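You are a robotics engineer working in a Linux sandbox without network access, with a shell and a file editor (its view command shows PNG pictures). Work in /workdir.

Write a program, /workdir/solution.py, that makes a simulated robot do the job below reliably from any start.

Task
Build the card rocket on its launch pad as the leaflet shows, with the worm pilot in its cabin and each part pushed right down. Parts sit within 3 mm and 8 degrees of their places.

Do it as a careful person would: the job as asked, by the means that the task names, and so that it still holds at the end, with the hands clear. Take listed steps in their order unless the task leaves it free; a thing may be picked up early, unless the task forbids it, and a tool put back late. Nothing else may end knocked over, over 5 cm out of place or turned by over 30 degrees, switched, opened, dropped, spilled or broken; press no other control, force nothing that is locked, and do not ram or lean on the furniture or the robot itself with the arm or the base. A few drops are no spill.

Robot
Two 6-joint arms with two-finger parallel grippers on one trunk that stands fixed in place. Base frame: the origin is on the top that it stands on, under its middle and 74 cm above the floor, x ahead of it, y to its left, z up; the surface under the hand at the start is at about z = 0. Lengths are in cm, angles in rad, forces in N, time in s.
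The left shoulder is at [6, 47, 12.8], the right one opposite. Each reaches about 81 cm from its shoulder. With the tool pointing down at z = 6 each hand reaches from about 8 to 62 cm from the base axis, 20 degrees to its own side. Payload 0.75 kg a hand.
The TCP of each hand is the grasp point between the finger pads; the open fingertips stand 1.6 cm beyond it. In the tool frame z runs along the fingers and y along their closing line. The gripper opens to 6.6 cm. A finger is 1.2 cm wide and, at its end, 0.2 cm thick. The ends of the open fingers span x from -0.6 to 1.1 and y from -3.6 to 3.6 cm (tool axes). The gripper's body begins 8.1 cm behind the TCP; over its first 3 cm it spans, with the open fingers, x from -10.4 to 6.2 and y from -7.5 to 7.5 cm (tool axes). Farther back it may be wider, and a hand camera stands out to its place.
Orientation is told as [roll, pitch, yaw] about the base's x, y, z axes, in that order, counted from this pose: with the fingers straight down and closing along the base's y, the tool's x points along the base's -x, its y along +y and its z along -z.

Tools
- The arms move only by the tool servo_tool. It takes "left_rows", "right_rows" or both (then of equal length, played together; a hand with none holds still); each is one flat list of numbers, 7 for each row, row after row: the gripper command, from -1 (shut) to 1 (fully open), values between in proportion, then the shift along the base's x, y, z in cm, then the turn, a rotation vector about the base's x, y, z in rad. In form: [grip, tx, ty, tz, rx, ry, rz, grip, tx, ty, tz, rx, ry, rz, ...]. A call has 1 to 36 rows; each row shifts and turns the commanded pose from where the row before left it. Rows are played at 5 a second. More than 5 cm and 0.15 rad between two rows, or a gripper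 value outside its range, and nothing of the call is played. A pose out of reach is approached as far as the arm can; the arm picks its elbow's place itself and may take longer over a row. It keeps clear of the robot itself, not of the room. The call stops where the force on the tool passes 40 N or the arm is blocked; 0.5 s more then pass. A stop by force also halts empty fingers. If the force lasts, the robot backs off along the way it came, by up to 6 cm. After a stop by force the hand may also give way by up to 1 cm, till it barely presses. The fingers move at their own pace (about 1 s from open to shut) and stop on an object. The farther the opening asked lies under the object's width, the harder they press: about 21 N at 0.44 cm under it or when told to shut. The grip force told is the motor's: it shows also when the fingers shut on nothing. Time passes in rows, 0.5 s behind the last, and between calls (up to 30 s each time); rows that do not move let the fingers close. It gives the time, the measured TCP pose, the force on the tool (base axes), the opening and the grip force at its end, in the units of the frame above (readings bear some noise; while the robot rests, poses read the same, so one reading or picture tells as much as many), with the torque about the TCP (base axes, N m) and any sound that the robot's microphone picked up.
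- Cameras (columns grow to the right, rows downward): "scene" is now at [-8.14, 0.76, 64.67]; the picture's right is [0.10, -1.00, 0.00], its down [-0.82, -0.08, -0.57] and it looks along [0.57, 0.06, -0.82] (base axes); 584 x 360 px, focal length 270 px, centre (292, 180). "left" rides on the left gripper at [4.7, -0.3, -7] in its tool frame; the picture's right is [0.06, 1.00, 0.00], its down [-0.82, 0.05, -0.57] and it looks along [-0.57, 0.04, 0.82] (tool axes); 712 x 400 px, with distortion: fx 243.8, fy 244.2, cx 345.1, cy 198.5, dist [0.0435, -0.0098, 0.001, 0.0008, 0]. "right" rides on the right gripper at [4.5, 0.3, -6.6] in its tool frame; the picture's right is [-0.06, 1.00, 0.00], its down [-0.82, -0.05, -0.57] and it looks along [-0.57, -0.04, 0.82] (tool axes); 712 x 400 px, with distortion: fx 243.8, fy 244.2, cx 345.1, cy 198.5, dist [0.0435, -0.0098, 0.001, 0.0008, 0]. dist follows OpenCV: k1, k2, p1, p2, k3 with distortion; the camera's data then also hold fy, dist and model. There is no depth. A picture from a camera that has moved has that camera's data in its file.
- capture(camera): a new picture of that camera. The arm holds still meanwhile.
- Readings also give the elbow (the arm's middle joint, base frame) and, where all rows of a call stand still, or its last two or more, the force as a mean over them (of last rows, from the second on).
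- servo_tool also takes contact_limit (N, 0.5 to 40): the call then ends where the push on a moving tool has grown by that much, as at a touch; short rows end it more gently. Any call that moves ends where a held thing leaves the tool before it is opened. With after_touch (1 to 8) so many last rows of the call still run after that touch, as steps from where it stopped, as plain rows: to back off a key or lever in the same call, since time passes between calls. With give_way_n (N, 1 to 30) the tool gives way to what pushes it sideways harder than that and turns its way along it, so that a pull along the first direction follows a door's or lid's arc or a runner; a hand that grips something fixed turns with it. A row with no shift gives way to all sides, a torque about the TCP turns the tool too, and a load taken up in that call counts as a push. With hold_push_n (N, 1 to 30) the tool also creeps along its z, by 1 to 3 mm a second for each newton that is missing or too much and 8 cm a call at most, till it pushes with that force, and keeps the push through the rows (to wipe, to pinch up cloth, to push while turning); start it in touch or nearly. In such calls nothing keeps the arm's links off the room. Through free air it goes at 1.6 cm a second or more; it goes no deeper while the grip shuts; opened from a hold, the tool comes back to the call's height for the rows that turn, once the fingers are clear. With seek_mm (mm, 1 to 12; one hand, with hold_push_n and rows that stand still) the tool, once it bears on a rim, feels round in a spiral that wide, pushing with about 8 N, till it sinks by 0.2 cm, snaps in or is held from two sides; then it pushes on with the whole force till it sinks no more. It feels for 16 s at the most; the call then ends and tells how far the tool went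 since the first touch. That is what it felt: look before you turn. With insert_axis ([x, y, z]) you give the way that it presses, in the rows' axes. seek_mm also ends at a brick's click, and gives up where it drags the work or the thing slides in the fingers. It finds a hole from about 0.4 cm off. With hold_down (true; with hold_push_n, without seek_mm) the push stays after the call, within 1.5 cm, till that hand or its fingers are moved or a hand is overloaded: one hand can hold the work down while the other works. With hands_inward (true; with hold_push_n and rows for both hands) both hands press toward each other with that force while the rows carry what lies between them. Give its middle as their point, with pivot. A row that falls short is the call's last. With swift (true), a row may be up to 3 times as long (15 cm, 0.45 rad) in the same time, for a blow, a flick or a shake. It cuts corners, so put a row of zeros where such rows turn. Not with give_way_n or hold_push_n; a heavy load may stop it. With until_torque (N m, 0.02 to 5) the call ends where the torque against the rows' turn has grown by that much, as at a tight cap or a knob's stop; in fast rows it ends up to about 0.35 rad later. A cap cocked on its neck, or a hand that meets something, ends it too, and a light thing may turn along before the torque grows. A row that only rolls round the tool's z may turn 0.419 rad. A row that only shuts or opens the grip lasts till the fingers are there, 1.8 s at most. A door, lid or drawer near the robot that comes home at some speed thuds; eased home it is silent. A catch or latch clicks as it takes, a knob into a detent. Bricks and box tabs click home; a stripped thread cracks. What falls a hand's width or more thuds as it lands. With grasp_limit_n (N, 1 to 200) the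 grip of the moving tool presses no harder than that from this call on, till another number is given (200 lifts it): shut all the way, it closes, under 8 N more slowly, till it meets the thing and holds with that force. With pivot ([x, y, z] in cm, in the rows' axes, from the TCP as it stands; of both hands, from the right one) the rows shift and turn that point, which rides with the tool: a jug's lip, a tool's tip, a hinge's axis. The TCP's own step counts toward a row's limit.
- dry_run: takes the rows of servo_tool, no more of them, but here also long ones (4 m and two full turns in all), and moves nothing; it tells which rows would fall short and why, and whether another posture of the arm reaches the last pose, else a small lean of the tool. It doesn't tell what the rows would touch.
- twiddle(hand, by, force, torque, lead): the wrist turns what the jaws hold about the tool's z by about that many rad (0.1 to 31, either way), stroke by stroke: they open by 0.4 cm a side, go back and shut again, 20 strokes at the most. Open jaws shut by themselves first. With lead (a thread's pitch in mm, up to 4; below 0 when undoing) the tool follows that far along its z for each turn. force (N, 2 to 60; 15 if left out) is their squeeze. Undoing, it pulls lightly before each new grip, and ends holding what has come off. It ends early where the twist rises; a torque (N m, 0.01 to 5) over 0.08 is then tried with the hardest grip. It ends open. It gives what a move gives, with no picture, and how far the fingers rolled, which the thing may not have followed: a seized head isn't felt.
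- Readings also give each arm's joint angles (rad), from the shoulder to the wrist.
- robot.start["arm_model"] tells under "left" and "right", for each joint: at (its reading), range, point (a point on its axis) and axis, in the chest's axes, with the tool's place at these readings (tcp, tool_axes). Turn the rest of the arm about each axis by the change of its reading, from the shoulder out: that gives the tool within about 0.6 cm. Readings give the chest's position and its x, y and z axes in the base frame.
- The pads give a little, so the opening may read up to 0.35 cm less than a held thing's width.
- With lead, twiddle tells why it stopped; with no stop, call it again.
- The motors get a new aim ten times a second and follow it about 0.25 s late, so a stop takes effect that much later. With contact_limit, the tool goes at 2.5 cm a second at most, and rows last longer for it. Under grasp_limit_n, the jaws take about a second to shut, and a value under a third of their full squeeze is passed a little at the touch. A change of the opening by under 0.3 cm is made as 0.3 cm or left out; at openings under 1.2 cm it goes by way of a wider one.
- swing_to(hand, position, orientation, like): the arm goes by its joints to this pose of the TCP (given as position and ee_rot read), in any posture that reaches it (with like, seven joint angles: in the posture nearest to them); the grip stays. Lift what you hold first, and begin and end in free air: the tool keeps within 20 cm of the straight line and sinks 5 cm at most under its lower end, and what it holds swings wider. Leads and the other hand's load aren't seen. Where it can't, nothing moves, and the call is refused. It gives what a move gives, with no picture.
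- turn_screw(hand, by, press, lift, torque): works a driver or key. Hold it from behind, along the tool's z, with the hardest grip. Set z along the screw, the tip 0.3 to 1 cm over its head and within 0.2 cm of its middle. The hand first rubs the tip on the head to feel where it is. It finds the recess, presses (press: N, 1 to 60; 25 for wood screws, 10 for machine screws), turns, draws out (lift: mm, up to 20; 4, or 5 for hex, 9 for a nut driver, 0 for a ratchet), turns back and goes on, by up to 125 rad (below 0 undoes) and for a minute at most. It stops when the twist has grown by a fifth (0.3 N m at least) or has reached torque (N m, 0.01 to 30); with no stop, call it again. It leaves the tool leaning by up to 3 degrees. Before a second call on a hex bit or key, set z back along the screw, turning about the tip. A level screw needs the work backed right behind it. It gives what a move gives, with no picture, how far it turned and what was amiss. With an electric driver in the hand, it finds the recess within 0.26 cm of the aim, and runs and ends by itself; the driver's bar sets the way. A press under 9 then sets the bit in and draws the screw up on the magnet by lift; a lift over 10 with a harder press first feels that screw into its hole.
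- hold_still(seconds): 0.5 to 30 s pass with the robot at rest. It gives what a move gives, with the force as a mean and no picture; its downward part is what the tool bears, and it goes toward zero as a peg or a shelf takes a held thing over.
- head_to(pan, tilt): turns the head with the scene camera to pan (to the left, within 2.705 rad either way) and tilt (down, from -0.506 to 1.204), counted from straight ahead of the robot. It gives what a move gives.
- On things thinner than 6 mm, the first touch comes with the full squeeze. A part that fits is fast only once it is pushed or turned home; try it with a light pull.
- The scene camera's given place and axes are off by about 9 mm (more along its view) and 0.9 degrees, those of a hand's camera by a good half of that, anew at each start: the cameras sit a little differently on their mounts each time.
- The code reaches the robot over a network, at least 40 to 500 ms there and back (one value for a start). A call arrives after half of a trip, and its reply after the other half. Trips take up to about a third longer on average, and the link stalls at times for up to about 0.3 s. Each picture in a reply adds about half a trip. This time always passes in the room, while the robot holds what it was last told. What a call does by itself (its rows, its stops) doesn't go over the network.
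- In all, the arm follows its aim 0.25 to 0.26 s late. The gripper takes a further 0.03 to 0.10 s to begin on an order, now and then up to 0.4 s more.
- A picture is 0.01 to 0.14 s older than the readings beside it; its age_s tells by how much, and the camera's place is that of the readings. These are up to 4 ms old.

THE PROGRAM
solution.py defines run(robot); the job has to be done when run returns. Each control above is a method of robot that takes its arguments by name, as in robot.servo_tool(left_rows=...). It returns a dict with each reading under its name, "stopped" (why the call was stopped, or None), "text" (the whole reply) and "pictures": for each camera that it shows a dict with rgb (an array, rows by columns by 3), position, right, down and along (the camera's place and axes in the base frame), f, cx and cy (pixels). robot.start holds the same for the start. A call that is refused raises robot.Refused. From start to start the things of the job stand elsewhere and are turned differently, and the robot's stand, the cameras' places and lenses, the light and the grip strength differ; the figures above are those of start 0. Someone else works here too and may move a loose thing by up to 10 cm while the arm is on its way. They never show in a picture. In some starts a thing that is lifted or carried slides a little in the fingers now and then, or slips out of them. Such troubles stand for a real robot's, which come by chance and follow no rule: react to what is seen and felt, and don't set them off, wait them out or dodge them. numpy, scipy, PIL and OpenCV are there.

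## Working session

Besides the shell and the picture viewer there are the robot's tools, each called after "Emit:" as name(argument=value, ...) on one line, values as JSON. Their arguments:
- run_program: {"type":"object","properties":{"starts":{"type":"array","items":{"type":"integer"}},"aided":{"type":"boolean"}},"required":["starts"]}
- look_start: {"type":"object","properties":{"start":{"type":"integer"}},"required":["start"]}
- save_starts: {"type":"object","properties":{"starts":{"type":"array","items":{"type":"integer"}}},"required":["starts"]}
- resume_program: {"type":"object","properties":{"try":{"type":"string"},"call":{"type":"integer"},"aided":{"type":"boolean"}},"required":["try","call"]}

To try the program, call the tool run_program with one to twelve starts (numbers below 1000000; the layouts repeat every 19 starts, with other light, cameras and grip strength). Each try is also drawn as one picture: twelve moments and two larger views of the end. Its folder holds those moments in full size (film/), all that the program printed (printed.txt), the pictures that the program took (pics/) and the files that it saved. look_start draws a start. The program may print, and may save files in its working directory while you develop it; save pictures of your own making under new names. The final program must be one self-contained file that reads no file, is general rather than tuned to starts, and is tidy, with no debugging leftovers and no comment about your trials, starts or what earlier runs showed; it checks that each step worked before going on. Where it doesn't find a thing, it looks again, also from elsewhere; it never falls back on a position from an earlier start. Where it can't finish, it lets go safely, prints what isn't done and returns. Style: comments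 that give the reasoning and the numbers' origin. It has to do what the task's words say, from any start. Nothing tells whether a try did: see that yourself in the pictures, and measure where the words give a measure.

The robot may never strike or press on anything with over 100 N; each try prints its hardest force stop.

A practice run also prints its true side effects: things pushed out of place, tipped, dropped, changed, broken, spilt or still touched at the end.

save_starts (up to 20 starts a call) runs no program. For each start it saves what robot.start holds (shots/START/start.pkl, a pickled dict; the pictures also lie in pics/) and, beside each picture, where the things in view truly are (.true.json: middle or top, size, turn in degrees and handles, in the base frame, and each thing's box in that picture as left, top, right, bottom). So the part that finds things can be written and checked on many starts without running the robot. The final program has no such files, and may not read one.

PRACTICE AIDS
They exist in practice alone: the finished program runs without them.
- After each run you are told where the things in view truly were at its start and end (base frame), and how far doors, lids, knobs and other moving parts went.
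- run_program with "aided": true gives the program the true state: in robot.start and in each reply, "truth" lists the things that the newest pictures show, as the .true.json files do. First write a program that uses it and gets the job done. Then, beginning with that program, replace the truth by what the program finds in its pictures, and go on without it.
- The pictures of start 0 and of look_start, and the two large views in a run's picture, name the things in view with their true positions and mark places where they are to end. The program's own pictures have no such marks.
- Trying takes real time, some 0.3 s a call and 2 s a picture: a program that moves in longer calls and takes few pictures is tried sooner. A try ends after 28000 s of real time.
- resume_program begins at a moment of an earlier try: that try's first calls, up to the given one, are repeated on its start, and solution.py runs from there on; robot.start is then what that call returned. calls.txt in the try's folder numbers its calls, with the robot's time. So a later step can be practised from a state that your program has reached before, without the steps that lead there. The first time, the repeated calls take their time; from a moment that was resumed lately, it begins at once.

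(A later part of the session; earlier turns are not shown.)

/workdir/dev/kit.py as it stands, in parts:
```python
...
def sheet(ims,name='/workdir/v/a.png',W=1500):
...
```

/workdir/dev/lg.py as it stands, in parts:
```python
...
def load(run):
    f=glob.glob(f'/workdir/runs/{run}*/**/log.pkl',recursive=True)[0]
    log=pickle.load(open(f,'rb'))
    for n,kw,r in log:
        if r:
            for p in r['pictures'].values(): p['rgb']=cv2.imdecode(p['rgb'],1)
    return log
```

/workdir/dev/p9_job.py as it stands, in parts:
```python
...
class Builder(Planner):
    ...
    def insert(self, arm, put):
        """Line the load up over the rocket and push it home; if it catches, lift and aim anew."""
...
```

```bash
cd /workdir/dev; cat p8_plan.py; cd ..; for s in 42 46 56 40; do echo == $s; grep -E "placed|TROUBLE|BUILT|Error" runs/022_start$s/out.txt | cut -c1-220; done
```

```text
# ---------------------------------------------------------------- choosing grasps

BACK_OFF = 6.0          # along the fingers: their tips are then clear of the tallest part
WORST_PLAN = 2.3        # standing up the lying cone, with the hand at its greatest lean, costs 2


def opening_for(part):
    return min(part.width + 2.2, FULL_OPENING)


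def effort(arm, T):
    """How awkward a pose is; the best points down, a little outward, on a bent arm."""
    stretch = arm.stretch(T)
    if T[2, 2] > -0.5 or abs(T[2, 1]) > 0.4 or stretch > 58.5:
        return np.inf
    out = level(arm.azimuth(T[:3, 3]))
    return (length(T[:3, 2] - unit(0.2 * out - Z)) ** 2 + 0.06 * (1 + T[:3, 0] @ out) ** 2
            + 2 * T[2, 1] ** 2 + max(stretch - 54, 0) ** 2 / 100)


class Planner(Survey):
    """Chooses the arm and the grasp with which a part goes from where it is to a place."""

    def grasps(self, part, start):
        """Poses of the tool in a part's frame: across it, and pitched about the closing line."""
        if part.round:
            # One of them closes level, however the part is tilted.
            yaws, offsets = heading(start[2, :3]) + np.arange(24) * math.pi / 12, [0]
        else:
            # The second card is held beside its middle, for the fingers to pass the first.
            yaws, offsets = [0, math.pi], [-2.0, 2.0] if self.built else [0]
        for yaw, offset, pitch in itertools.product(yaws, offsets, np.arange(-31, 32) * 0.1):
            T = tool_pose([0, 0, 0], yaw, pitch)
            yield shifted(T, offset * X + part.pinch * Z - apply(T, PINCH))

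    def seats(self, part):
        """The poses in which a part is right down in its place."""
        return spins(self.pad.pose @ part.seat, part.period or math.pi / 6)

    def on_rocket(self, place):
        return length((place - self.pad.pose)[:2, 3]) < 3

    def rise(self, part, place):
        """How far a part must be lifted from a place to be clear of all that is there."""
        if not self.on_rocket(place):
            return 3.0
        tops = [built.seat[2, 3] + 2 * built.half[2] for built in self.built]
        return max([PAD_HEIGHT] + tops) - part.seat[2, 3] + 2.0

    def tightness(self, arm, part, place, grasp):
        """How little room the open hand has at a place, backed off from it and lifted from it."""
        T, points, joints, room = place @ grasp, hand_points(opening_for(part)), None, np.inf
        rocket = self.built if self.on_rocket(place) else []
        other = self.other(arm)
        solids = self.obstacles([part] + rocket) + other.solids(other.parked)
        for U in (T, T @ pose(at=-BACK_OFF * Z), shifted(T, self.rise(part, place) * Z)):
            joints = arm.posture(U, joints)
            if joints is None:
                return np.inf
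            # Brushing the table does no harm, and the hand sees its height well.
            room = min(room, arm.room(joints, points, solids),
                       clearance(apply(U, points), self.ground()) + 0.5)
        # At the rocket the hand knows its place best, so it may come closer.
        points = apply(T, np.concatenate([points, hand_points(part.width)]))
        room = min(room, 3 * clearance(points, [built.solid() for built in rocket]))
        return max(2 - room, 0) ** 2 / 4 if room > 0.5 else np.inf

    def plan(self, part, places, start=None):
        """The cost, arm, grasp and place of the best way to one of some places, or None."""
        holder = self.holder(part) if start is None else None
        start = part.pose if start is None else start
        takes = ([(holder, inverse(holder.load[1]))] if holder
                 else list(itertools.product(self.arms, self.grasps(part, start))))
        if part.faced and self.on_rocket(places[0]):
            # Only with its face to the hand's camera can the pilot's turn be measured well.
            takes = [take for take in takes if take[1][0, 0] > (0.7 if holder else 0.85)]
        options = []
        for k, (arm, grasp) in enumerate(takes):
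            cost = 0 if holder else effort(arm, start @ grasp)
            if cost < np.inf:
                # A way that has been tried in vain gives way to others.
                cost += 0.2 * sum(used is arm and length(gap(T, start @ grasp)[3:]) < 0.3
                                  for used, T in part.tried)
                options += [(cost + effort(arm, place @ grasp), k, place) for place in places]
        best, at_start = (WORST_PLAN,), {0: 0} if holder else {}
        for cost, k, place in sorted(options, key=first):
            if cost >= best[0]:
                break
            arm, grasp = takes[k]
            if k not in at_start:
                at_start[k] = self.tightness(arm, part, start, grasp)
            cost += at_start[k]
            if cost < best[0]:
                cost += self.tightness(arm, part, place, grasp)
                best = min(best, (cost, arm, grasp, place), key=first)
        if best[1:]:
            _, arm, grasp, place = best
            LOG('plan', part.name, arm.side, best[0], 'take', (start @ grasp)[:3, 2], 'put', (place @ grasp)[:3, 2], (place @ grasp)[:3, 0], 'at', place[:3, 3], place[2, 2], len(options), len(at_start))
        return best if best[1:] else None

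    def free_spots(self, part):
        """Places on the mat with room all round for a part, the roomiest and nearest first."""
        spots = apply(self.board, [(x, y, MAT_TOP) for x in np.arange(-22, 0, 3.0)
                                   for y in np.arange(-18, 19, 3.0)])
        solids = self.obstacles([part])
        room = np.array([clearance(spot[None] + Z, solids) for spot in spots])
        cost = np.linalg.norm(spots - part.centre, axis=1) - 8 * np.minimum(room, 7)
        return [spots[k] for k in np.argsort(cost)[:8] if room[k] > length(part.half) + 1]

    def rests(self, part):
        """Sets of poses in which a part can be put aside and taken again, the best first."""
        if not part.round:
            yield spins(part.rack, math.pi)
            return
        spots = self.free_spots(part)
        upright = [spins(pose(at=spot), math.pi / 6) for spot in spots]
        yield from upright
        # What lies the wrong way round cannot be stood up in one go; it is first laid down anew.
        for spot, standing in zip(spots, upright):
            lying = [self.stood(part, T[:3, :3] @ turn(part.lying * X), spot + Z, spot)
                     for T in spins(pose(), math.pi / 6)]
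            onward = [(self.plan(part, standing if part.faced else self.seats(part), T), T)
                      for T in lying]
            for _, T in sorted([(plan[0], T) for plan, T in onward if plan], key=first):
                yield spins(T, math.pi / 12)


== 42
[83] placed red fin card [ 0.095 -0.019  0.01 ] 1.12 0.022 [([0.0, 0.0, 0.0], 0.0, 0), ([-13.7, -7.7, -1.8], 0.0, 0)]
[147] placed orange fin card [ 0.048 -0.001  0.012] 0.15 -0.054 [([0.0, 0.0, 0.0], 0.0, 0), ([0.0, 0.0, 0.0], 270.0, 0)]
[238] placed slit tube [ 0.005 -0.026  0.   ] 0.142 0.278 [([0.0, 0.0, 0.0], 0.0, 0)]
[291] placed cabin deck [ 0.035 -0.019 -0.023] 0.315 0.0 [([0.1, 0.0, -0.05], -63.0, 0)]
[342] placed worm pilot [-0.009  0.037 -0.062] 0.92 -0.777 [([0.0, 0.0, 0.0], -1.0, 0)]
[394] placed cabin tube [0.018 0.007 0.001] 0.279 0.232 [([0.0, -0.1, -0.0], 180.0, 0)]
[436] placed nose cone [-0.003 -0.001 -0.032] 0.442 0.0 [([0.0, -0.1, 0.0], 125.0, 0)]
[438] BUILT 7
== 46
[86] placed red fin card [ 0.068 -0.002 -0.014] 0.138 0.086 [([0.1, 0.1, 0.0], 0.0, 0), ([-13.7, -7.5, -1.8], 0.0, 0)]
[148] placed orange fin card [0.026 0.021 0.009] 0.151 -0.1 [([0.0, 0.0, 0.0], 0.0, 0), ([0.0, 0.1, 0.0], 270.0, 0)]
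[207] placed slit tube [-0.015 -0.005 -0.01 ] 0.107 -0.271 [([0.0, 0.0, 0.0], 180.0, 0)]
[257] placed cabin deck [ 0.038  0.045 -0.026] 0.142 -0.0 [([0.0, -0.1, -0.05], 225.0, 0)]
[373] placed worm pilot [ 0.082 -0.04  -0.074] 0.735 -0.16 [([-0.1, -0.1, 0.0], -1.0, 0)]
[425] placed cabin tube [-0.028  0.022 -0.007] 0.056 -1.391 [([0.1, -0.1, -0.0], 89.0, 0)]
[476] placed nose cone [ 0.05   0.039 -0.037] 0.157 -0.0 [([0.0, -0.1, 0.0], 269.0, 0)]
[478] BUILT 7
== 56
[87] placed red fin card [-0.024  0.02  -0.026] 0.119 -0.043 [([0.0, -0.1, 0.0], 0.0, 0), ([-13.5, -8.0, -1.8], 0.0, 0)]
[148] placed orange fin card [-0.043  0.043  0.014] 0.169 -0.063 [([0.0, 0.0, 0.0], 0.0, 0), ([-0.1, 0.0, 0.0], 270.0, 0)]
[214] placed slit tube [-0.002 -0.057 -0.   ] 0.161 -0.291 [([0.0, -0.1, 0.0], 90.0, 0)]
[225] TROUBLE the cabin deck is no longer where it was
[285] placed cabin deck [-0.02  -0.036 -0.023] 0.081 -0.0 [([0.0, -0.1, -0.05], -47.0, 0)]
[333] placed worm pilot [ 0.067 -0.079 -0.046] 1.188 -0.062 [([0.1, 0.1, 0.0], 0.0, 0)]
[388] placed cabin tube [0.007 0.01  0.005] 0.217 -1.137 [([0.1, -0.1, -0.0], 179.0, 0)]
[447] placed nose cone [ 0.004  0.031 -0.01 ] 0.777 0.0 [([0.1, 0.0, 0.0], -14.0, 0)]
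[449] BUILT 7
== 40
[73] placed red fin card [-0.089 -0.003 -0.023] 0.226 -0.032 [([0.0, 0.0, 0.0], 0.0, 0), ([-13.5, -8.0, -1.8], 0.0, 0)]
[136] placed orange fin card [-0.017  0.011  0.002] 0.19 0.119 [([0.0, 0.0, 0.0], 0.0, 0), ([0.0, 0.0, 0.0], 270.0, 0)]
[193] placed slit tube [-0.021 -0.035 -0.027] 0.163 -0.252 [([0.0, 0.0, 0.0], 90.0, 0)]
[244] placed cabin deck [ 0.051  0.026 -0.004] 0.378 -0.0 [([0.0, 0.0, -0.05], 51.0, 0)]
[332] placed worm pilot [ 0.039 -0.091 -0.082] 1.036 2.363 [([0.0, 0.1, 0.0], 1.0, 0)]
[385] placed cabin tube [-0.005  0.001 -0.006] 0.028 -0.299 [([0.1, 0.1, -0.0], -1.0, 0)]
[436] placed nose cone [-0.032  0.016 -0.034] 0.741 -0.0 [([0.0, 0.0, 0.0], 196.0, 0)]
[438] BUILT 7
```

Emit:
run_program(starts=[45,47,49,50,51,52,53,55], aided=true)

```text
start 45: the program ran to its end; ended at 615 s after 406 calls; force stops 0; side effects: none; picture: runs/023_start45/film.png
truly, at the start (base frame, cm): launch pad middle [28.7, -7.5, 2.4], turned -90.0 degrees; fin card middle [15.2, 0.5, 3.6], turned -90.0 degrees; fin card middle [15.2, -15.5, 3.6], turned -90.0 degrees; slit tube middle [39.1, 18.7, 3.6], turned 3.0 degrees; cabin deck middle [30.3, -32.3, 2.2], turned 78.0 degrees; worm pilot middle [17.5, -25.9, 3.4], turned 116.0 degrees; cabin tube middle [15.9, 14.7, 4.1], turned -176.0 degrees; nose cone middle [28.2, -24.5, 4.2], turned -90.0 degrees; rocket leaflet middle [52.1, -7.5, 14.2], turned -90.0 degrees; rocket project board middle [36.2, -7.5, 1.2], turned -90.0 degrees
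truly, at the end (base frame, cm): launch pad middle [28.7, -7.5, 2.4], turned -90.0 degrees; fin card middle [28.8, -7.5, 5.4], turned -90.0 degrees; fin card middle [28.8, -7.5, 5.4], turned 180.0 degrees; slit tube middle [28.7, -7.5, 8.4], turned 0.0 degrees; cabin deck middle [28.7, -7.5, 12.3], turned 51.0 degrees; worm pilot middle [28.8, -7.5, 15.5], turned -92.0 degrees; cabin tube middle [28.7, -7.5, 16.2], turned 179.0 degrees; nose cone middle [28.7, -7.5, 21.5], turned -90.0 degrees; rocket project board middle [36.2, -7.5, 1.2], turned -90.0 degrees; rocket leaflet middle [52.1, -7.5, 14.2], turned -90.0 degrees; blue tape gun middle [21.4, 62.7, 2.9], turned 5.0 degrees
The rocket is built.

start 47: the program ran to its end; ended at 636 s after 471 calls; force stops 0; side effects: none; picture: runs/023_start47/film.png
truly, at the start (base frame, cm): launch pad middle [31.9, -7.8, 2.4], turned -95.0 degrees; fin card middle [19.1, 1.3, 3.6], turned -95.0 degrees; fin card middle [17.8, -14.7, 3.6], turned -95.0 degrees; slit tube middle [26.7, 12.8, 4.5], turned 53.0 degrees; cabin deck middle [16.6, -26.6, 2.7], turned -114.0 degrees; worm pilot middle [25.2, -32.9, 1.1], turned 175.0 degrees; cabin tube middle [37.5, 12.3, 4.1], turned 5.0 degrees; nose cone middle [34.7, -24.6, 4.2], turned 0.0 degrees; rocket project board middle [39.4, -8.4, 1.2], turned -95.0 degrees; rocket leaflet middle [55.2, -9.6, 14.2], turned -95.0 degrees
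truly, at the end (base frame, cm): launch pad middle [31.9, -7.8, 2.4], turned -95.0 degrees; fin card middle [31.9, -7.8, 5.4], turned -94.0 degrees; fin card middle [32.0, -7.8, 5.4], turned 176.0 degrees; slit tube middle [31.9, -7.8, 8.4], turned 85.0 degrees; cabin deck middle [32.0, -7.9, 12.3], turned -113.0 degrees; worm pilot middle [32.0, -7.9, 15.5], turned -94.0 degrees; cabin tube middle [32.0, -7.9, 16.2], turned -5.0 degrees; nose cone middle [32.0, -7.9, 21.5], turned 29.0 degrees; rocket project board middle [39.4, -8.4, 1.2], turned -95.0 degrees; blue tape gun middle [26.4, 62.7, 2.9], turned 5.0 degrees; rocket leaflet middle [55.2, -9.6, 14.2], turned -95.0 degrees
Setback: the fingers did not get the cabin deck.
The rocket is built.

start 49: the program ran to its end; ended at 528 s after 424 calls; force stops 0; side effects: none; picture: runs/023_start49/film.png
truly, at the start (base frame, cm): launch pad middle [35.3, -0.1, 2.4], turned -81.0 degrees; fin card middle [20.8, 5.8, 3.6], turned -81.0 degrees; fin card middle [23.2, -10.1, 3.6], turned -81.0 degrees; slit tube middle [32.4, 25.4, 4.0], turned -177.0 degrees; cabin deck middle [46.4, -21.5, 2.7], turned 20.0 degrees; worm pilot middle [30.4, -23.7, 3.4], turned 37.0 degrees; cabin tube middle [19.9, 20.7, 4.1], turned 63.0 degrees; nose cone middle [23.1, -22.6, 4.2], turned -18.0 degrees; rocket project board middle [42.7, 1.0, 1.2], turned -81.0 degrees; rocket leaflet middle [58.4, 3.5, 14.2], turned -81.0 degrees
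truly, at the end (base frame, cm): launch pad middle [35.3, -0.2, 2.4], turned -81.0 degrees; fin card middle [35.3, -0.3, 5.4], turned -82.0 degrees; slit tube middle [35.3, -0.2, 8.4], turned -172.0 degrees; cabin deck middle [35.3, -0.3, 12.3], turned 50.0 degrees; worm pilot middle [35.3, -0.4, 15.5], turned -82.0 degrees; cabin tube middle [35.3, -0.3, 16.2], turned 98.0 degrees; nose cone middle [35.3, -0.4, 21.5], turned -18.0 degrees; blue tape gun middle [31.4, 67.7, 2.9], turned 5.0 degrees; rocket project board middle [42.7, 1.0, 1.2], turned -81.0 degrees
The rocket is built.

start 50: the program ran to its end; ended at 739 s after 459 calls; force stops 0; side effects: none; picture: runs/023_start50/film.png
truly, at the start (base frame, cm): launch pad middle [33.4, -1.3, 2.4], turned -81.0 degrees; fin card middle [18.8, 4.5, 3.6], turned -81.0 degrees; fin card middle [21.2, -11.3, 3.6], turned -81.0 degrees; slit tube middle [26.2, 20.1, 4.5], turned -144.0 degrees; cabin deck middle [42.4, -24.6, 2.3], turned 99.0 degrees; worm pilot middle [33.7, -16.1, 3.4], turned -175.0 degrees; cabin tube middle [27.4, 12.3, 4.1], turned -167.0 degrees; nose cone middle [34.0, -21.4, 4.2], turned 15.0 degrees; rocket project board middle [40.8, -0.2, 1.2], turned -81.0 degrees; rocket leaflet middle [56.4, 2.3, 14.2], turned -81.0 degrees
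truly, at the end (base frame, cm): launch pad middle [33.4, -1.3, 2.4], turned -81.0 degrees; fin card middle [33.4, -1.4, 5.4], turned -81.0 degrees; fin card middle [33.4, -1.3, 5.4], turned -171.0 degrees; slit tube middle [33.4, -1.4, 8.4], turned -171.0 degrees; cabin deck middle [33.5, -1.4, 12.3], turned -143.0 degrees; worm pilot middle [33.5, -1.4, 15.5], turned -81.0 degrees; cabin tube middle [33.5, -1.4, 16.2], turned -171.0 degrees; nose cone middle [33.5, -1.4, 21.5], turned 21.0 degrees; blue tape gun middle [31.3, 67.7, 2.9], turned 5.0 degrees; rocket project board middle [40.8, -0.2, 1.2], turned -81.0 degrees
The rocket is built.

start 51: the program ran to its end; ended at 812 s after 478 calls; force stops 0; side effects: none; picture: runs/023_start51/film.png
truly, at the start (base frame, cm): launch pad middle [31.0, -7.3, 2.4], turned -93.0 degrees; fin card middle [17.9, 1.4, 3.6], turned -93.0 degrees; fin card middle [17.1, -14.6, 3.6], turned -93.0 degrees; slit tube middle [22.5, 12.2, 4.5], turned 99.0 degrees; cabin deck middle [39.6, -26.3, 2.7], turned -3.0 degrees; worm pilot middle [25.3, -32.6, 1.1], turned 164.0 degrees; cabin tube middle [39.3, 17.7, 3.6], turned -18.0 degrees; nose cone middle [29.6, -24.2, 4.2], turned -93.0 degrees; rocket project board middle [38.5, -7.7, 1.2], turned -93.0 degrees; rocket leaflet middle [54.3, -8.5, 14.2], turned -93.0 degrees
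truly, at the end (base frame, cm): launch pad middle [30.9, -7.3, 2.4], turned -93.0 degrees; fin card middle [31.0, -7.4, 5.4], turned -93.0 degrees; fin card middle [30.9, -7.4, 5.4], turned 177.0 degrees; slit tube middle [31.0, -7.4, 8.4], turned 87.0 degrees; cabin deck middle [31.0, -7.4, 12.3], turned 29.0 degrees; worm pilot middle [30.9, -7.4, 15.5], turned -93.0 degrees; cabin tube middle [31.0, -7.4, 16.2], turned -91.0 degrees; nose cone middle [31.0, -7.5, 21.5], turned -94.0 degrees; rocket project board middle [38.4, -7.7, 1.2], turned -93.0 degrees; blue tape gun middle [26.3, 62.7, 2.9], turned 5.0 degrees; rocket leaflet middle [54.3, -8.5, 14.2], turned -93.0 degrees
The rocket is built.

start 52: the program ran to its end; ended at 611 s after 424 calls; force stops 0; side effects: none; picture: runs/023_start52/film.png
truly, at the start (base frame, cm): launch pad middle [28.4, 0.0, 2.4], turned -87.0 degrees; fin card middle [14.5, 7.4, 3.6], turned -87.0 degrees; fin card middle [15.3, -8.6, 3.6], turned -87.0 degrees; slit tube middle [18.1, 18.7, 4.5], turned -171.0 degrees; cabin deck middle [36.7, -19.1, 2.7], turned 91.0 degrees; worm pilot middle [18.4, -21.0, 3.4], turned 41.0 degrees; cabin tube middle [31.2, 20.2, 4.1], turned -176.0 degrees; nose cone middle [3.7, -16.6, 2.0], turned 31.0 degrees; rocket leaflet middle [51.7, 1.1, 14.2], turned -87.0 degrees; rocket project board middle [35.9, 0.4, 1.2], turned -87.0 degrees
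truly, at the end (base frame, cm): launch pad middle [28.4, 0.0, 2.4], turned -87.0 degrees; fin card middle [28.4, 0.0, 5.4], turned -87.0 degrees; fin card middle [28.5, 0.0, 5.4], turned -177.0 degrees; slit tube middle [28.5, 0.1, 8.4], turned -177.0 degrees; cabin deck middle [28.5, 0.1, 12.3], turned 119.0 degrees; worm pilot middle [28.5, 0.0, 15.5], turned -89.0 degrees; cabin tube middle [28.5, 0.1, 16.2], turned -177.0 degrees; nose cone middle [28.6, 0.1, 21.5], turned 26.0 degrees; rocket project board middle [35.9, 0.4, 1.2], turned -87.0 degrees; blue tape gun middle [21.4, 67.7, 2.9], turned 5.0 degrees; rocket leaflet middle [51.7, 1.1, 14.2], turned -87.0 degrees
The rocket is built.

start 53: the program ran to its end; ended at 691 s after 494 calls; force stops 0; side effects: none; picture: runs/023_start53/film.png
truly, at the start (base frame, cm): launch pad middle [33.0, -8.6, 2.4], turned -93.0 degrees; fin card middle [19.9, 0.0, 3.6], turned -93.0 degrees; fin card middle [19.2, -16.0, 3.6], turned -93.0 degrees; slit tube middle [19.0, 18.5, 3.6], turned -49.0 degrees; cabin deck middle [13.8, -20.2, 2.7], turned -165.0 degrees; worm pilot middle [29.3, -29.1, 3.4], turned -116.0 degrees; cabin tube middle [40.8, 19.8, 3.2], turned 136.0 degrees; nose cone middle [21.3, -30.4, 4.2], turned 74.0 degrees; rocket project board middle [40.5, -9.0, 1.2], turned -93.0 degrees; rocket leaflet middle [56.3, -9.7, 14.2], turned -93.0 degrees
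truly, at the end (base frame, cm): launch pad middle [33.0, -8.6, 2.4], turned -93.0 degrees; fin card middle [33.0, -8.6, 5.4], turned -93.0 degrees; fin card middle [33.0, -8.6, 5.4], turned 177.0 degrees; slit tube middle [33.0, -8.6, 8.4], turned -3.0 degrees; cabin deck middle [33.0, -8.6, 12.3], turned -132.0 degrees; worm pilot middle [33.0, -8.7, 15.5], turned -94.0 degrees; cabin tube middle [33.0, -8.6, 16.2], turned 85.0 degrees; nose cone middle [32.9, -8.7, 21.5], turned 75.0 degrees; rocket project board middle [40.5, -9.0, 1.2], turned -93.0 degrees; blue tape gun middle [26.3, 62.7, 2.9], turned 5.0 degrees; rocket leaflet middle [56.3, -9.7, 14.2], turned -93.0 degrees
truly, parts that move: brown carton right top flap turns from 90 (shut) to 0 (open) degrees: -0 at the start, -0 to -0 on the way, -0 at the end; brown carton back top flap turns from 90 (shut) to 0 (open) degrees: 0 at the start, 0 to 0 on the way, 0 at the end
The rocket is built.

start 55: the program ran to its end; ended at 559 s after 421 calls; force stops 0; side effects: none; picture: runs/023_start55/film.png
truly, at the start (base frame, cm): launch pad middle [34.9, 3.4, 2.4], turned 117.0 degrees; fin card middle [20.5, 9.0, 3.6], turned -92.0 degrees; fin card middle [19.9, -7.0, 3.6], turned -92.0 degrees; slit tube middle [32.3, 26.2, 4.0], turned -55.0 degrees; cabin deck middle [18.9, -19.1, 2.7], turned 128.0 degrees; worm pilot middle [30.8, -13.1, 3.4], turned 159.0 degrees; cabin tube middle [40.5, 18.8, 4.1], turned 29.0 degrees; nose cone middle [28.3, -24.3, 3.7], turned -84.0 degrees; rocket project board middle [41.2, 0.3, 1.2], turned -92.0 degrees; rocket leaflet middle [57.1, -0.3, 14.2], turned -92.0 degrees
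truly, at the end (base frame, cm): launch pad middle [34.9, 3.4, 2.4], turned 117.0 degrees; fin card middle [34.9, 3.4, 5.4], turned -63.0 degrees; fin card middle [35.0, 3.4, 5.4], turned -153.0 degrees; slit tube middle [34.9, 3.4, 8.4], turned -154.0 degrees; cabin deck middle [34.9, 3.4, 12.3], turned 126.0 degrees; worm pilot middle [34.9, 3.3, 15.5], turned -63.0 degrees; cabin tube middle [34.9, 3.4, 16.2], turned 25.0 degrees; nose cone middle [34.9, 3.4, 21.5], turned 64.0 degrees; blue tape gun middle [26.4, 67.7, 2.9], turned 5.0 degrees; rocket project board middle [41.2, 0.3, 1.2], turned -92.0 degrees
The rocket is built.
```

```bash
cd /workdir
cp solution.py dev/old/sol_023.py; for s in 45 47 49 50 51 52 53 55; do echo == $s; grep -E "placed|TROUBLE|BUILT|Error" runs/023_start$s/out.txt | cut -c1-200; done
```

```text
== 45
[81] placed red fin card [-0.006  0.024 -0.033] 0.379 -0.026 [([0.0, 0.0, 0.0], 0.0, 0), ([-13.5, -8.0, -1.8], 0.0, 0)]
[144] placed orange fin card [-0.02  -0.004 -0.007] 0.646 0.2 [([0.0, 0.0, 0.0], 0.0, 0), ([0.0, 0.0, 0.0], -90.0, 0)]
[207] placed slit tube [ 0.019  0.051 -0.011] 0.102 -0.341 [([0.0, -0.1, 0.0], 90.0, 0)]
[257] placed cabin deck [-0.007 -0.014 -0.037] 0.156 -0.0 [([0.1, 0.0, -0.05], 142.0, 0)]
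[306] placed worm pilot [-0.041 -0.004 -0.091] 0.449 -0.844 [([0.1, -0.1, 0.0], -2.0, 0)]
[357] placed cabin tube [ 0.014 -0.015 -0.001] 0.119 -0.317 [([0.0, 0.0, -0.0], 269.0, 0)]
[405] placed nose cone [-0.046  0.019 -0.02 ] 0.656 -0.0 [([0.0, 0.0, 0.0], 0.0, 0)]
[407] BUILT 7
== 47
[82] placed red fin card [ 0.011 -0.033 -0.021] 0.159 -0.013 [([0.1, 0.0, 0.0], 0.0, 0), ([-14.1, -6.9, -1.8], 0.0, 0)]
[148] placed orange fin card [ 0.049 -0.016  0.003] 0.141 -0.0 [([0.1, 0.0, 0.0], 0.0, 0), ([0.1, 0.0, 0.0], 270.0, 0)]
[207] placed slit tube [-0.024 -0.009 -0.011] 0.121 -0.2 [([0.1, 0.0, 0.0], 180.0, 0)]
[224] TROUBLE the fingers did not get the cabin deck
[278] placed cabin deck [-0.003  0.05  -0.022] 0.147 -0.0 [([0.1, 0.1, -0.05], -17.0, 0)]
[362] placed worm pilot [-0.038 -0.01  -0.074] 0.536 1.245 [([0.2, 0.1, 0.0], 2.0, 0)]
[424] placed cabin tube [ 0.004  0.012 -0.013] 0.429 0.012 [([0.1, -0.1, -0.0], 90.0, 0)]
[470] placed nose cone [ 0.013 -0.005 -0.005] 0.173 0.0 [([0.1, -0.1, 0.0], 124.0, 0)]
[472] BUILT 7
== 49
[83] placed red fin card [-0.073 -0.002 -0.024] 0.173 0.175 [([0.1, 0.0, 0.0], 0.0, 0), ([-12.1, -9.9, -1.8], 0.0, 0)]
[147] placed orange fin card [ 0.063  0.018 -0.005] 0.151 0.083 [([0.0, 0.0, 0.0], 0.0, 0), ([0.0, 0.0, 0.0], -90.0, 0)]
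[210] placed slit tube [ 0.01  -0.014 -0.009] 0.268 -0.014 [([-0.1, -0.1, 0.0], -90.0, 0)]
[262] placed cabin deck [-0.021  0.041 -0.03 ] 0.362 -0.0 [([-0.1, -0.1, -0.05], 131.0, 0)]
[323] placed worm pilot [ 0.074  0.05  -0.039] 0.809 0.526 [([0.0, -0.1, 0.0], -1.0, 0)]
[372] placed cabin tube [ 0.004 -0.014  0.018] 0.161 0.051 [([0.0, -0.1, -0.0], 180.0, 0)]
[423] placed nose cone [ 0.023 -0.025 -0.017] 0.467 0.0 [([0.0, -0.2, 0.0], 63.0, 0)]
[425] BUILT 7
== 50
[82] placed red fin card [-0.042 -0.034 -0.04 ] 0.453 -0.038 [([0.0, 0.0, 0.0], 0.0, 0), ([-12.2, -10.0, -1.8], 0.0, 0)]
[164] placed orange fin card [-0.122  0.117  0.065] 0.78 -1.426 [([0.0, -0.1, 0.0], 0.0, 0), ([0.0, -0.1, 0.0], -90.0, 0)]
[229] placed slit tube [-0.014  0.028 -0.02 ] 0.154 -0.125 [([0.0, 0.0, 0.0], -90.0, 0)]
[298] placed cabin deck [-0.023  0.012 -0.02 ] 0.302 -0.0 [([0.0, -0.1, -0.05], -63.0, 0)]
[355] placed worm pilot [ 0.025  0.015 -0.094] 0.281 0.556 [([0.0, -0.1, 0.0], -1.0, 0)]
[409] placed cabin tube [0.006 0.049 0.002] 0.467 0.63 [([0.1, -0.1, -0.0], -90.0, 0)]
[458] placed nose cone [ 0.01  -0.008 -0.02 ] 0.423 0.0 [([0.1, -0.1, 0.0], 102.0, 0)]
[460] BUILT 7
== 51
[102] placed red fin card [-0.04  -0.006 -0.05 ] 0.085 -0.133 [([0.0, -0.1, 0.0], 0.0, 0), ([-13.8, -7.3, -1.8], 0.0, 0)]
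[163] placed orange fin card [ 0.045  0.059 -0.032] 0.925 -0.082 [([0.0, 0.1, 0.0], 0.0, 0), ([0.0, 0.0, 0.0], 270.0, 1)]
[223] placed slit tube [ 0.005 -0.085  0.002] 0.184 -0.08 [([0.1, -0.1, 0.0], 180.0, 0)]
[279] placed cabin deck [-0.023 -0.001 -0.011] 0.159 -0.0 [([0.0, -0.1, -0.05], 119.0, 0)]
[369] placed worm pilot [ 0.024 -0.063 -0.092] 0.662 0.642 [([-0.1, -0.1, 0.0], 0.0, 0)]
[423] placed cabin tube [ 0.003 -0.035  0.007] 0.154 2.607 [([0.1, -0.1, -0.0], 2.0, 0)]
[477] placed nose cone [ 0.007 -0.032 -0.019] 0.38 -0.0 [([0.1, -0.2, 0.0], -1.0, 0)]
[479] BUILT 7
== 52
[78] placed red fin card [ 0.029 -0.026 -0.027] 0.206 -0.08 [([0.0, 0.1, 0.0], 0.0, 0), ([-13.1, -8.6, -1.8], 0.0, 0)]
[144] placed orange fin card [0.061 0.01  0.016] 0.362 0.244 [([0.0, 0.0, 0.0], 0.0, 0), ([0.0, 0.0, 0.0], -90.0, 0)]
[193] placed slit tube [-0.035 -0.014 -0.019] 0.08 -0.082 [([0.0, 0.0, 0.0], -90.0, 0)]
[251] placed cabin deck [ 0.062  0.035 -0.052] 0.394 -0.0 [([0.1, 0.1, -0.05], 207.0, 0)]
[301] placed worm pilot [ 0.05   0.021 -0.037] 0.668 1.004 [([0.1, 0.0, 0.0], -1.0, 0)]
[360] placed cabin tube [0.051 0.058 0.008] 0.599 0.079 [([0.1, 0.1, -0.0], -90.0, 0)]
[423] placed nose cone [-0.072 -0.047 -0.045] 0.573 0.0 [([0.2, 0.1, 0.0], 113.0, 0)]
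[425] BUILT 7
== 53
[84] placed red fin card [ 0.065 -0.022 -0.013] 0.023 -0.023 [([0.0, 0.0, 0.0], 0.0, 0), ([-13.8, -7.4, -1.8], 0.0, 0)]
[149] placed orange fin card [ 0.006  0.02  -0.004] 0.119 0.051 [([0.0, 0.0, 0.0], 0.0, 0), ([0.0, 0.0, 0.0], 271.0, 0)]
[212] placed slit tube [0.017 0.008 0.004] 0.142 0.016 [([0.0, 0.0, 0.0], 90.0, 0)]
[265] placed cabin deck [ 0.046  0.028 -0.039] 0.257 0.0 [([0.0, 0.0, -0.05], -37.0, 0)]
[312] placed worm pilot [ 0.041 -0.074 -0.057] 2.124 1.064 [([0.0, 0.0, 0.0], 1.0, 0)]
[416] placed cabin tube [-0.061  0.13   0.077] 2.535 -1.643 [([0.0, 0.0, 0.1], 179.0, 2)]
[438] placed cabin tube [0.008 0.025 0.001] 0.157 -1.938 [([0.0, 0.0, -0.0], 178.0, 0)]
[493] placed nose cone [-0.001  0.015 -0.017] 0.259 -0.0 [([-0.1, -0.1, 0.0], 168.0, 0)]
[495] BUILT 7
== 55
[76] placed red fin card [-0.009 -0.029 -0.032] 0.247 -0.102 [([0.1, 0.0, 0.0], -180.0, 0), ([-15.0, -10.4, -1.8], -209.0, 0)]
[139] placed orange fin card [ 0.023  0.058 -0.003] 0.121 -0.194 [([0.0, 0.0, 0.0], -180.0, 0), ([0.0, 0.0, 0.0], -270.0, 0)]
[195] placed slit tube [-0.003  0.067  0.003] 0.263 -0.331 [([0.1, 0.0, 0.0], -271.0, 0)]
[242] placed cabin deck [-0.036  0.007 -0.021] 0.294 -0.0 [([0.0, 0.0, -0.05], 9.0, 0)]
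[305] placed worm pilot [-0.02  -0.018 -0.103] 0.531 -0.132 [([0.1, 0.0, 0.0], -181.0, 0)]
[352] placed cabin tube [-0.008 -0.014  0.011] 0.35 -1.68 [([0.0, 0.0, -0.0], -92.0, 0)]
[400] placed nose cone [ 0.043  0.006 -0.102] 2.461 -0.0 [([0.0, 0.0, 0.0], -55.0, 0)]
[420] placed nose cone [ 0.026 -0.011  0.005] 0.076 -0.0 [([0.0, 0.0, 0.0], -53.0, 0)]
[422] BUILT 7
```

View /workdir/runs/023_start55/film.png

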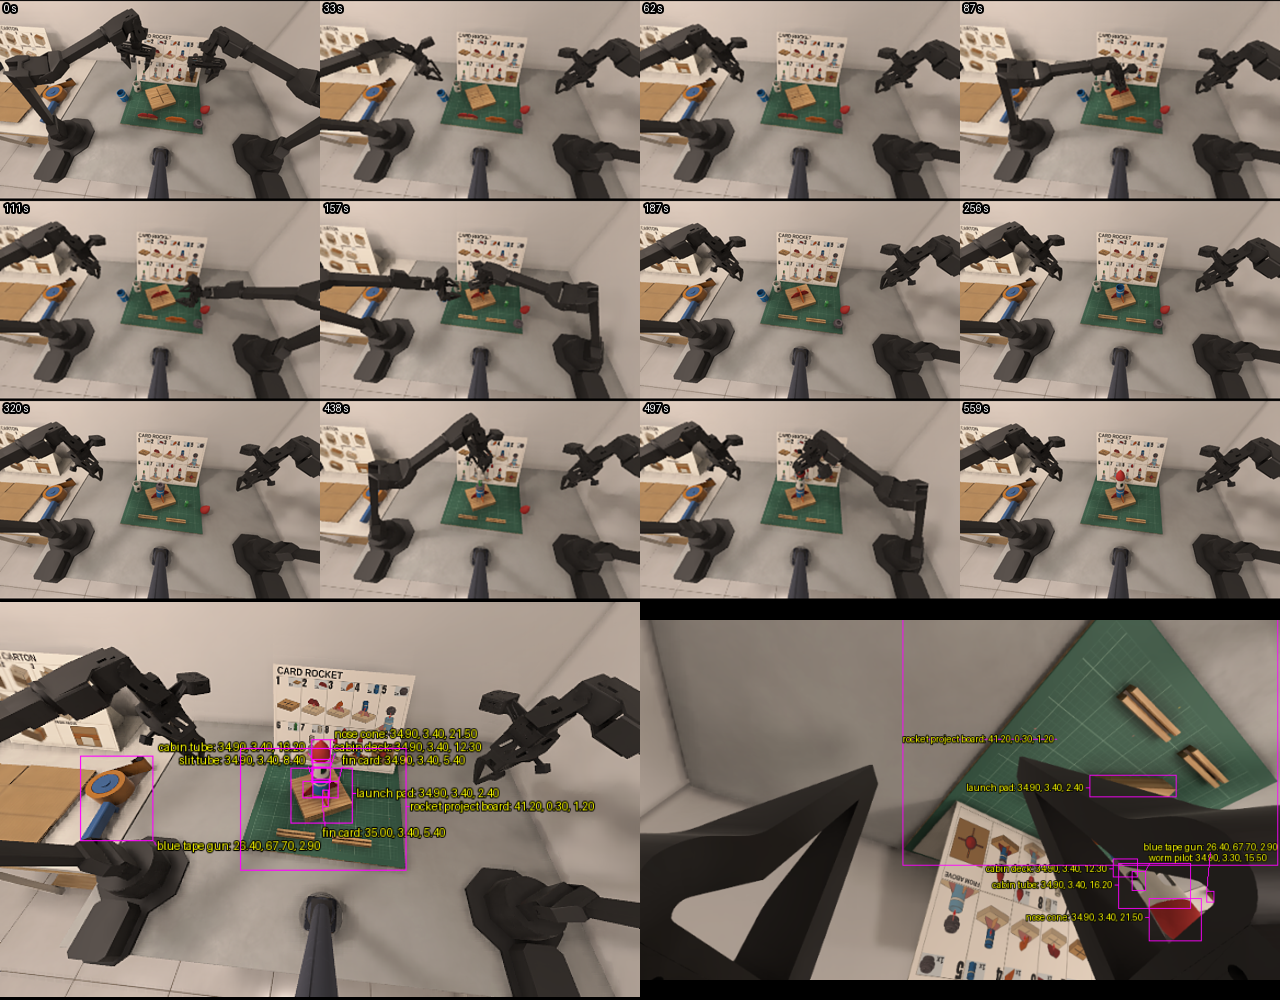

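```bash
cd /workdir; ls v | head -50; ls runs; ls runs/023_start55 | head -20; ls runs/023_start55/pics | wc -l; cat dev/rec.py dev/lg.py dev/kit.py dev/sim.py
```

```text
a.png
c0.png
c10.png
c17.png
c3.png
cal.pkl
m0.png
m1.png
002_start0
003_start0
004_start0
005_start0
006_start0
006_start16
006_start6
007_start0
008_start0
009_start0
010_start0
011_start0
012_start0
013_start0
013_start10
013_start16
013_start17
013_start3
013_start8
014_start0
014_start16
014_start3
015_start0
015_start3
016_start1
016_start2
016_start5
017_start2
017_start5
017_start7
018_start0
018_start1
018_start2
018_start3
018_start4
018_start5
019_start0
019_start16
019_start2
019_start6
020_start0
020_start12
020_start16
020_start2
021_start23
021_start27
021_start29
021_start37
022_start40
022_start42
022_start46
022_start56
023_start45
023_start47
023_start49
023_start50
023_start51
023_start52
023_start53
023_start55
calls.txt
film
film.png
log.pkl
out.txt
pics
printed.txt
solution.py
240
_OUT=[]
def LOG(*a):
    import sys,time
    np.set_printoptions(precision=3,suppress=True,linewidth=220)
    a=[round(float(v),3) if isinstance(v,(float,np.floating)) else v for v in a]
    if _OUT: print('[%d]'%len(_OUT[1].log),*a,file=_OUT[0],flush=True)
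    else: print(*a)
class Rec:
    "development only: keeps every call and reply"
    def __init__(s,robot):
        s._r=robot; s.start=robot.start; s.Refused=robot.Refused; s.log=[('start',{},s._slim(robot.start))]; s.truth={}
        s._note_truth(robot.start); _OUT[:]=[open('out.txt','w'),s]
    def _note_truth(s,r):
        for t in r.get('truth',[]): s.truth[t['name']+(str(int(t['centre'][1]<s.mid(r))) if t['name']=='fin card' else '')]=t
    def mid(s,r): return 0
    def _slim(s,r):
        r=dict(r); r['pictures']={k:{kk:(cv2.imencode('.png',np.ascontiguousarray(vv))[1] if kk=='rgb' else vv) for kk,vv in v.items()} for k,v in r.get('pictures',{}).items()}
        return r
    def __getattr__(s,n):
        f=getattr(s._r,n)
        def g(**kw):
            r=f(**kw); s.log.append((n,kw,s._slim(r))); s._note_truth(r); return r
        return g
    def save(s):
        import pickle
        pickle.dump(s.log,open('log.pkl','wb'))
def DEBUG(fit): pass
import pickle,cv2,numpy as np,glob
def load(run):
    f=glob.glob(f'/workdir/runs/{run}*/**/log.pkl',recursive=True)[0]
    log=pickle.load(open(f,'rb'))
    for n,kw,r in log:
        if r:
            for p in r['pictures'].values(): p['rgb']=cv2.imdecode(p['rgb'],1)
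    return log
import sys,glob,json,pickle,time; sys.path.insert(0,'/workdir/dev')
from lg import load
for f in sorted(glob.glob('/workdir/dev/p[0-9]_*.py'))+['/workdir/dev/rec.py']: exec(compile(open(f).read(),f,'exec'))
np.set_printoptions(precision=3,suppress=True,linewidth=200)
def draw(view,outlines,k=3,box=None,pad=25,gamma=0.8,text=None):
    pts=np.concatenate([o.at for o in outlines]+[np.zeros((0,2))])
    if box is None and len(pts):
        lo=np.maximum(pts.min(0)-pad,0).astype(int); hi=np.minimum(pts.max(0)+pad,view.size).astype(int)
    elif box is None: lo,hi=np.zeros(2,int),view.size; k=0.5
    else: lo,hi=np.array(box[:2]),np.array(box[2:])
    im=(255*(view.rgb[lo[1]:hi[1],lo[0]:hi[0],::-1]/255)**gamma).astype(np.uint8)
    im=cv2.resize(im,None,fx=k,fy=k,interpolation=cv2.INTER_CUBIC)
    for o in outlines:
        w=getattr(o,'weight',np.ones(len(o.at))); off=getattr(o,'offset',np.zeros(len(o.at)))
        for p,ww,oo,c in zip(o.at,w,off,o.crease):
            q=((p-lo+0.5)*k-0.5)
            col=((255,255,0) if c else (0,255,0)) if ww>0.2*(0.5 if c else 1) and abs(oo)<1 else (255,0,255)
            cv2.circle(im,tuple(np.rint(q*16).astype(int)),14,col,-1,cv2.LINE_AA,4)
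    im=(im[::-1,::-1] if view.size[0]>600 else im).copy()
    if text: cv2.putText(im,text,(2,11),0,.4,(0,0,0),3); cv2.putText(im,text,(2,11),0,.4,(0,255,255),1)
    return im
def sheet(ims,name='/workdir/v/a.png',W=1500):
    rows=[];cur=[];w=0
    for im in ims:
        if cur and w+im.shape[1]>W: rows.append(cur);cur=[];w=0
        cur.append(im);w+=im.shape[1]
    rows.append(cur)
    W=max(sum(i.shape[1] for i in r) for r in rows)
    out=[]
    for r in rows:
        h=max(i.shape[0] for i in r); a=np.zeros((h,W,3),np.uint8); x=0
        for i in r: a[:i.shape[0],x:x+i.shape[1]]=i; x+=i.shape[1]
        out.append(a)
    cv2.imwrite(name,np.vstack(out))
def truth_of(r):
    T={}
    for t in r['truth']: T.setdefault(t['name'],[]).append(t)
    return T
class Replay:
    "plays a log back to the program: same calls in the same order"
    class Refused(Exception): pass
    def __init__(s,log): s.log=[e for e in log if e[0]!='note']; s.start=log[0][2]; s.i=0
    def __getattr__(s,n):
        def g(**kw):
            s.i+=1
            if s.i>=len(s.log) or s.log[s.i][0]!=n: raise EOFError('log ends or differs at %d'%s.i)
            return s.log[s.i][2]
        return g
"offline: a perfect arm and the poses found in the start pictures"
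from kit import *
import kit,os
class Kin:
    class Refused(Exception): pass
    def __init__(s,st): s.start=st; s.n=0
def world(n,cls=None):
    st=pickle.load(open(f'/workdir/shots/{n}/start.pkl','rb')); S=(cls or Builder)(Kin(st))
    f=f'/tmp/world{n}.pkl'
    if not os.path.exists(f):
        T=json.load(open(glob.glob(f'/workdir/shots/{n}/pics/*scene*.true.json')[0])); T=T if isinstance(T,list) else T.get('things',T)
        v=View(st['pictures']['scene']); L=kit.LOG; kit.LOG=lambda *a:None; S.find_board(v); S.update(v); kit.LOG=L
        b=[t for t in T if 'board' in t['name']][0]; board=pose(turn(math.radians(b['yaw']+90)*Z),np.r_[b['centre'][:2],0])
        t=[t for t in T if t['name']=='launch pad'][0]; pad=pose(turn(math.radians(t['yaw'])*Z),np.r_[t['centre'][:2],.9]); pad=turned(pad,math.pi*(pad[0,1]>0)*Z)
        P=[]
        for k,p in enumerate(S.parts):
            if k<2: P.append(board@RACKS[k]@pose(turn(math.pi/2*Z),[0,0,1.2])); continue
            ts=[t for t in T if t['name'] in p.name]
            if not ts: P.append(p.pose); continue
            R=np.eye(3) if p.pose is None or ts[0]['tilt']<3 else p.pose[:3,:3]
            P.append(pose(R,ts[0]['centre']-R@p.middle))
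        pickle.dump((board,pad,P),open(f,'wb'))
    S.board,S.pad.pose,P=pickle.load(open(f,'rb'))
    for p,T in zip(S.parts,P): p.pose=T
    for a in S.arms:
        def follow(path,a=a): a.read=path[-1].copy(); S.robot.n+=len(path)
        def opening(w,a=a,**k): a.opening=w
        a.follow=follow; a.set_opening=opening
    for a in S.arms: S.park(a)
    return S
```

```bash
cd /workdir; ls -la runs/00[2-4]_start0/pics | head -60; python3 - <<'EOF'
import sys; sys.path.insert(0,'dev')
from kit import *
# find the picture in which the leaflet is biggest, over a few runs, and rectify it
best=[]
for run in ['002_start0','003_start0','004_start0']:
    try: log=load(run)
    except Exception as e: print(run,e); continue
    for i,(n,kw,r) in enumerate(log):
        if not r: continue
        for cam,p in r.get('pictures',{}).items():
            if cam!='scene': best.append((run,i,cam,np.round(p['position'],1),np.round(p['along'],2)))
for b in best: print(b)
EOF
```

```text
runs/002_start0/pics:
total 3860
drwxr-xr-x 2 agent agent   4096 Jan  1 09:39 .
drwxr-xr-x 4 agent agent   4096 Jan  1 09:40 ..
-rw-r--r-- 1 agent agent    270 Jan  1  1970 000_left.json
-rw-r--r-- 1 agent agent 430869 Jan  1  1970 000_left.png
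-rw-r--r-- 1 agent agent    273 Jan  1  1970 000_right.json
-rw-r--r-- 1 agent agent 341184 Jan  1  1970 000_right.png
-rw-r--r-- 1 agent agent    194 Jan  1  1970 000_scene.json
-rw-r--r-- 1 agent agent 331277 Jan  1  1970 000_scene.png
-rw-r--r-- 1 agent agent    269 Jan  1  1970 004_left.json
-rw-r--r-- 1 agent agent 409877 Jan  1  1970 004_left.png
-rw-r--r-- 1 agent agent    271 Jan  1  1970 006_left.json
-rw-r--r-- 1 agent agent 401465 Jan  1  1970 006_left.png
-rw-r--r-- 1 agent agent    268 Jan  1  1970 009_left.json
-rw-r--r-- 1 agent agent 421301 Jan  1  1970 009_left.png
-rw-r--r-- 1 agent agent    273 Jan  1  1970 011_left.json
-rw-r--r-- 1 agent agent 403382 Jan  1  1970 011_left.png
-rw-r--r-- 1 agent agent    273 Jan  1  1970 014_left.json
-rw-r--r-- 1 agent agent 417364 Jan  1  1970 014_left.png
-rw-r--r-- 1 agent agent    273 Jan  1  1970 016_left.json
-rw-r--r-- 1 agent agent 410432 Jan  1  1970 016_left.png
-rw-r--r-- 1 agent agent    189 Jan  1  1970 020_scene.json
-rw-r--r-- 1 agent agent 314653 Jan  1  1970 020_scene.png

runs/003_start0/pics:
total 4456
drwxr-xr-x 2 agent agent   4096 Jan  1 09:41 .
drwxr-xr-x 4 agent agent   4096 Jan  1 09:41 ..
-rw-r--r-- 1 agent agent    270 Jan  1  1970 000_left.json
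-rw-r--r-- 1 agent agent 430869 Jan  1  1970 000_left.png
-rw-r--r-- 1 agent agent    273 Jan  1  1970 000_right.json
-rw-r--r-- 1 agent agent 341184 Jan  1  1970 000_right.png
-rw-r--r-- 1 agent agent    194 Jan  1  1970 000_scene.json
-rw-r--r-- 1 agent agent 331277 Jan  1  1970 000_scene.png
-rw-r--r-- 1 agent agent    273 Jan  1  1970 004_left.json
-rw-r--r-- 1 agent agent 411157 Jan  1  1970 004_left.png
-rw-r--r-- 1 agent agent    270 Jan  1  1970 006_left.json
-rw-r--r-- 1 agent agent 418024 Jan  1  1970 006_left.png
-rw-r--r-- 1 agent agent    272 Jan  1  1970 008_left.json
-rw-r--r-- 1 agent agent 420989 Jan  1  1970 008_left.png
-rw-r--r-- 1 agent agent    273 Jan  1  1970 011_left.json
-rw-r--r-- 1 agent agent 421608 Jan  1  1970 011_left.png
-rw-r--r-- 1 agent agent    271 Jan  1  1970 013_left.json
-rw-r--r-- 1 agent agent 434917 Jan  1  1970 013_left.png
-rw-r--r-- 1 agent agent    271 Jan  1  1970 015_left.json
-rw-r--r-- 1 agent agent 434385 Jan  1  1970 015_left.png
-rw-r--r-- 1 agent agent    270 Jan  1  1970 018_left.json
-rw-r--r-- 1 agent agent 425659 Jan  1  1970 018_left.png
-rw-r--r-- 1 agent agent    271 Jan  1  1970 020_left.json
-rw-r--r-- 1 agent agent 414666 Jan  1  1970 020_left.png

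runs/004_start0/pics:
total 7384
drwxr-xr-x 2 agent agent   4096 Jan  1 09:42 .
drwxr-xr-x 4 agent agent   4096 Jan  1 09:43 ..
-rw-r--r-- 1 agent agent    270 Jan  1  1970 000_left.json
-rw-r--r-- 1 agent agent 430869 Jan  1  1970 000_left.png
-rw-r--r-- 1 agent agent    273 Jan  1  1970 000_right.json
-rw-r--r-- 1 agent agent 341184 Jan  1  1970 000_right.png
002_start0 list index out of range
003_start0 list index out of range
004_start0 list index out of range
```

```bash
cd /workdir; python3 - <<'EOF'
import sys; sys.path.insert(0,'dev')
from kit import *
ims=[]
for f in sorted(glob.glob('runs/003_start0/pics/0[012]*_left.png'))[1:]:
    im=cv2.imread(f)[::-1,::-1]; im=cv2.resize(im,None,fx=.6,fy=.6,interpolation=cv2.INTER_AREA); cv2.putText(im,f[-12:],(2,12),0,.5,(0,255,255),1); ims.append(im)
sheet(ims,W=1300)
EOF
```

```text
(no output)
```

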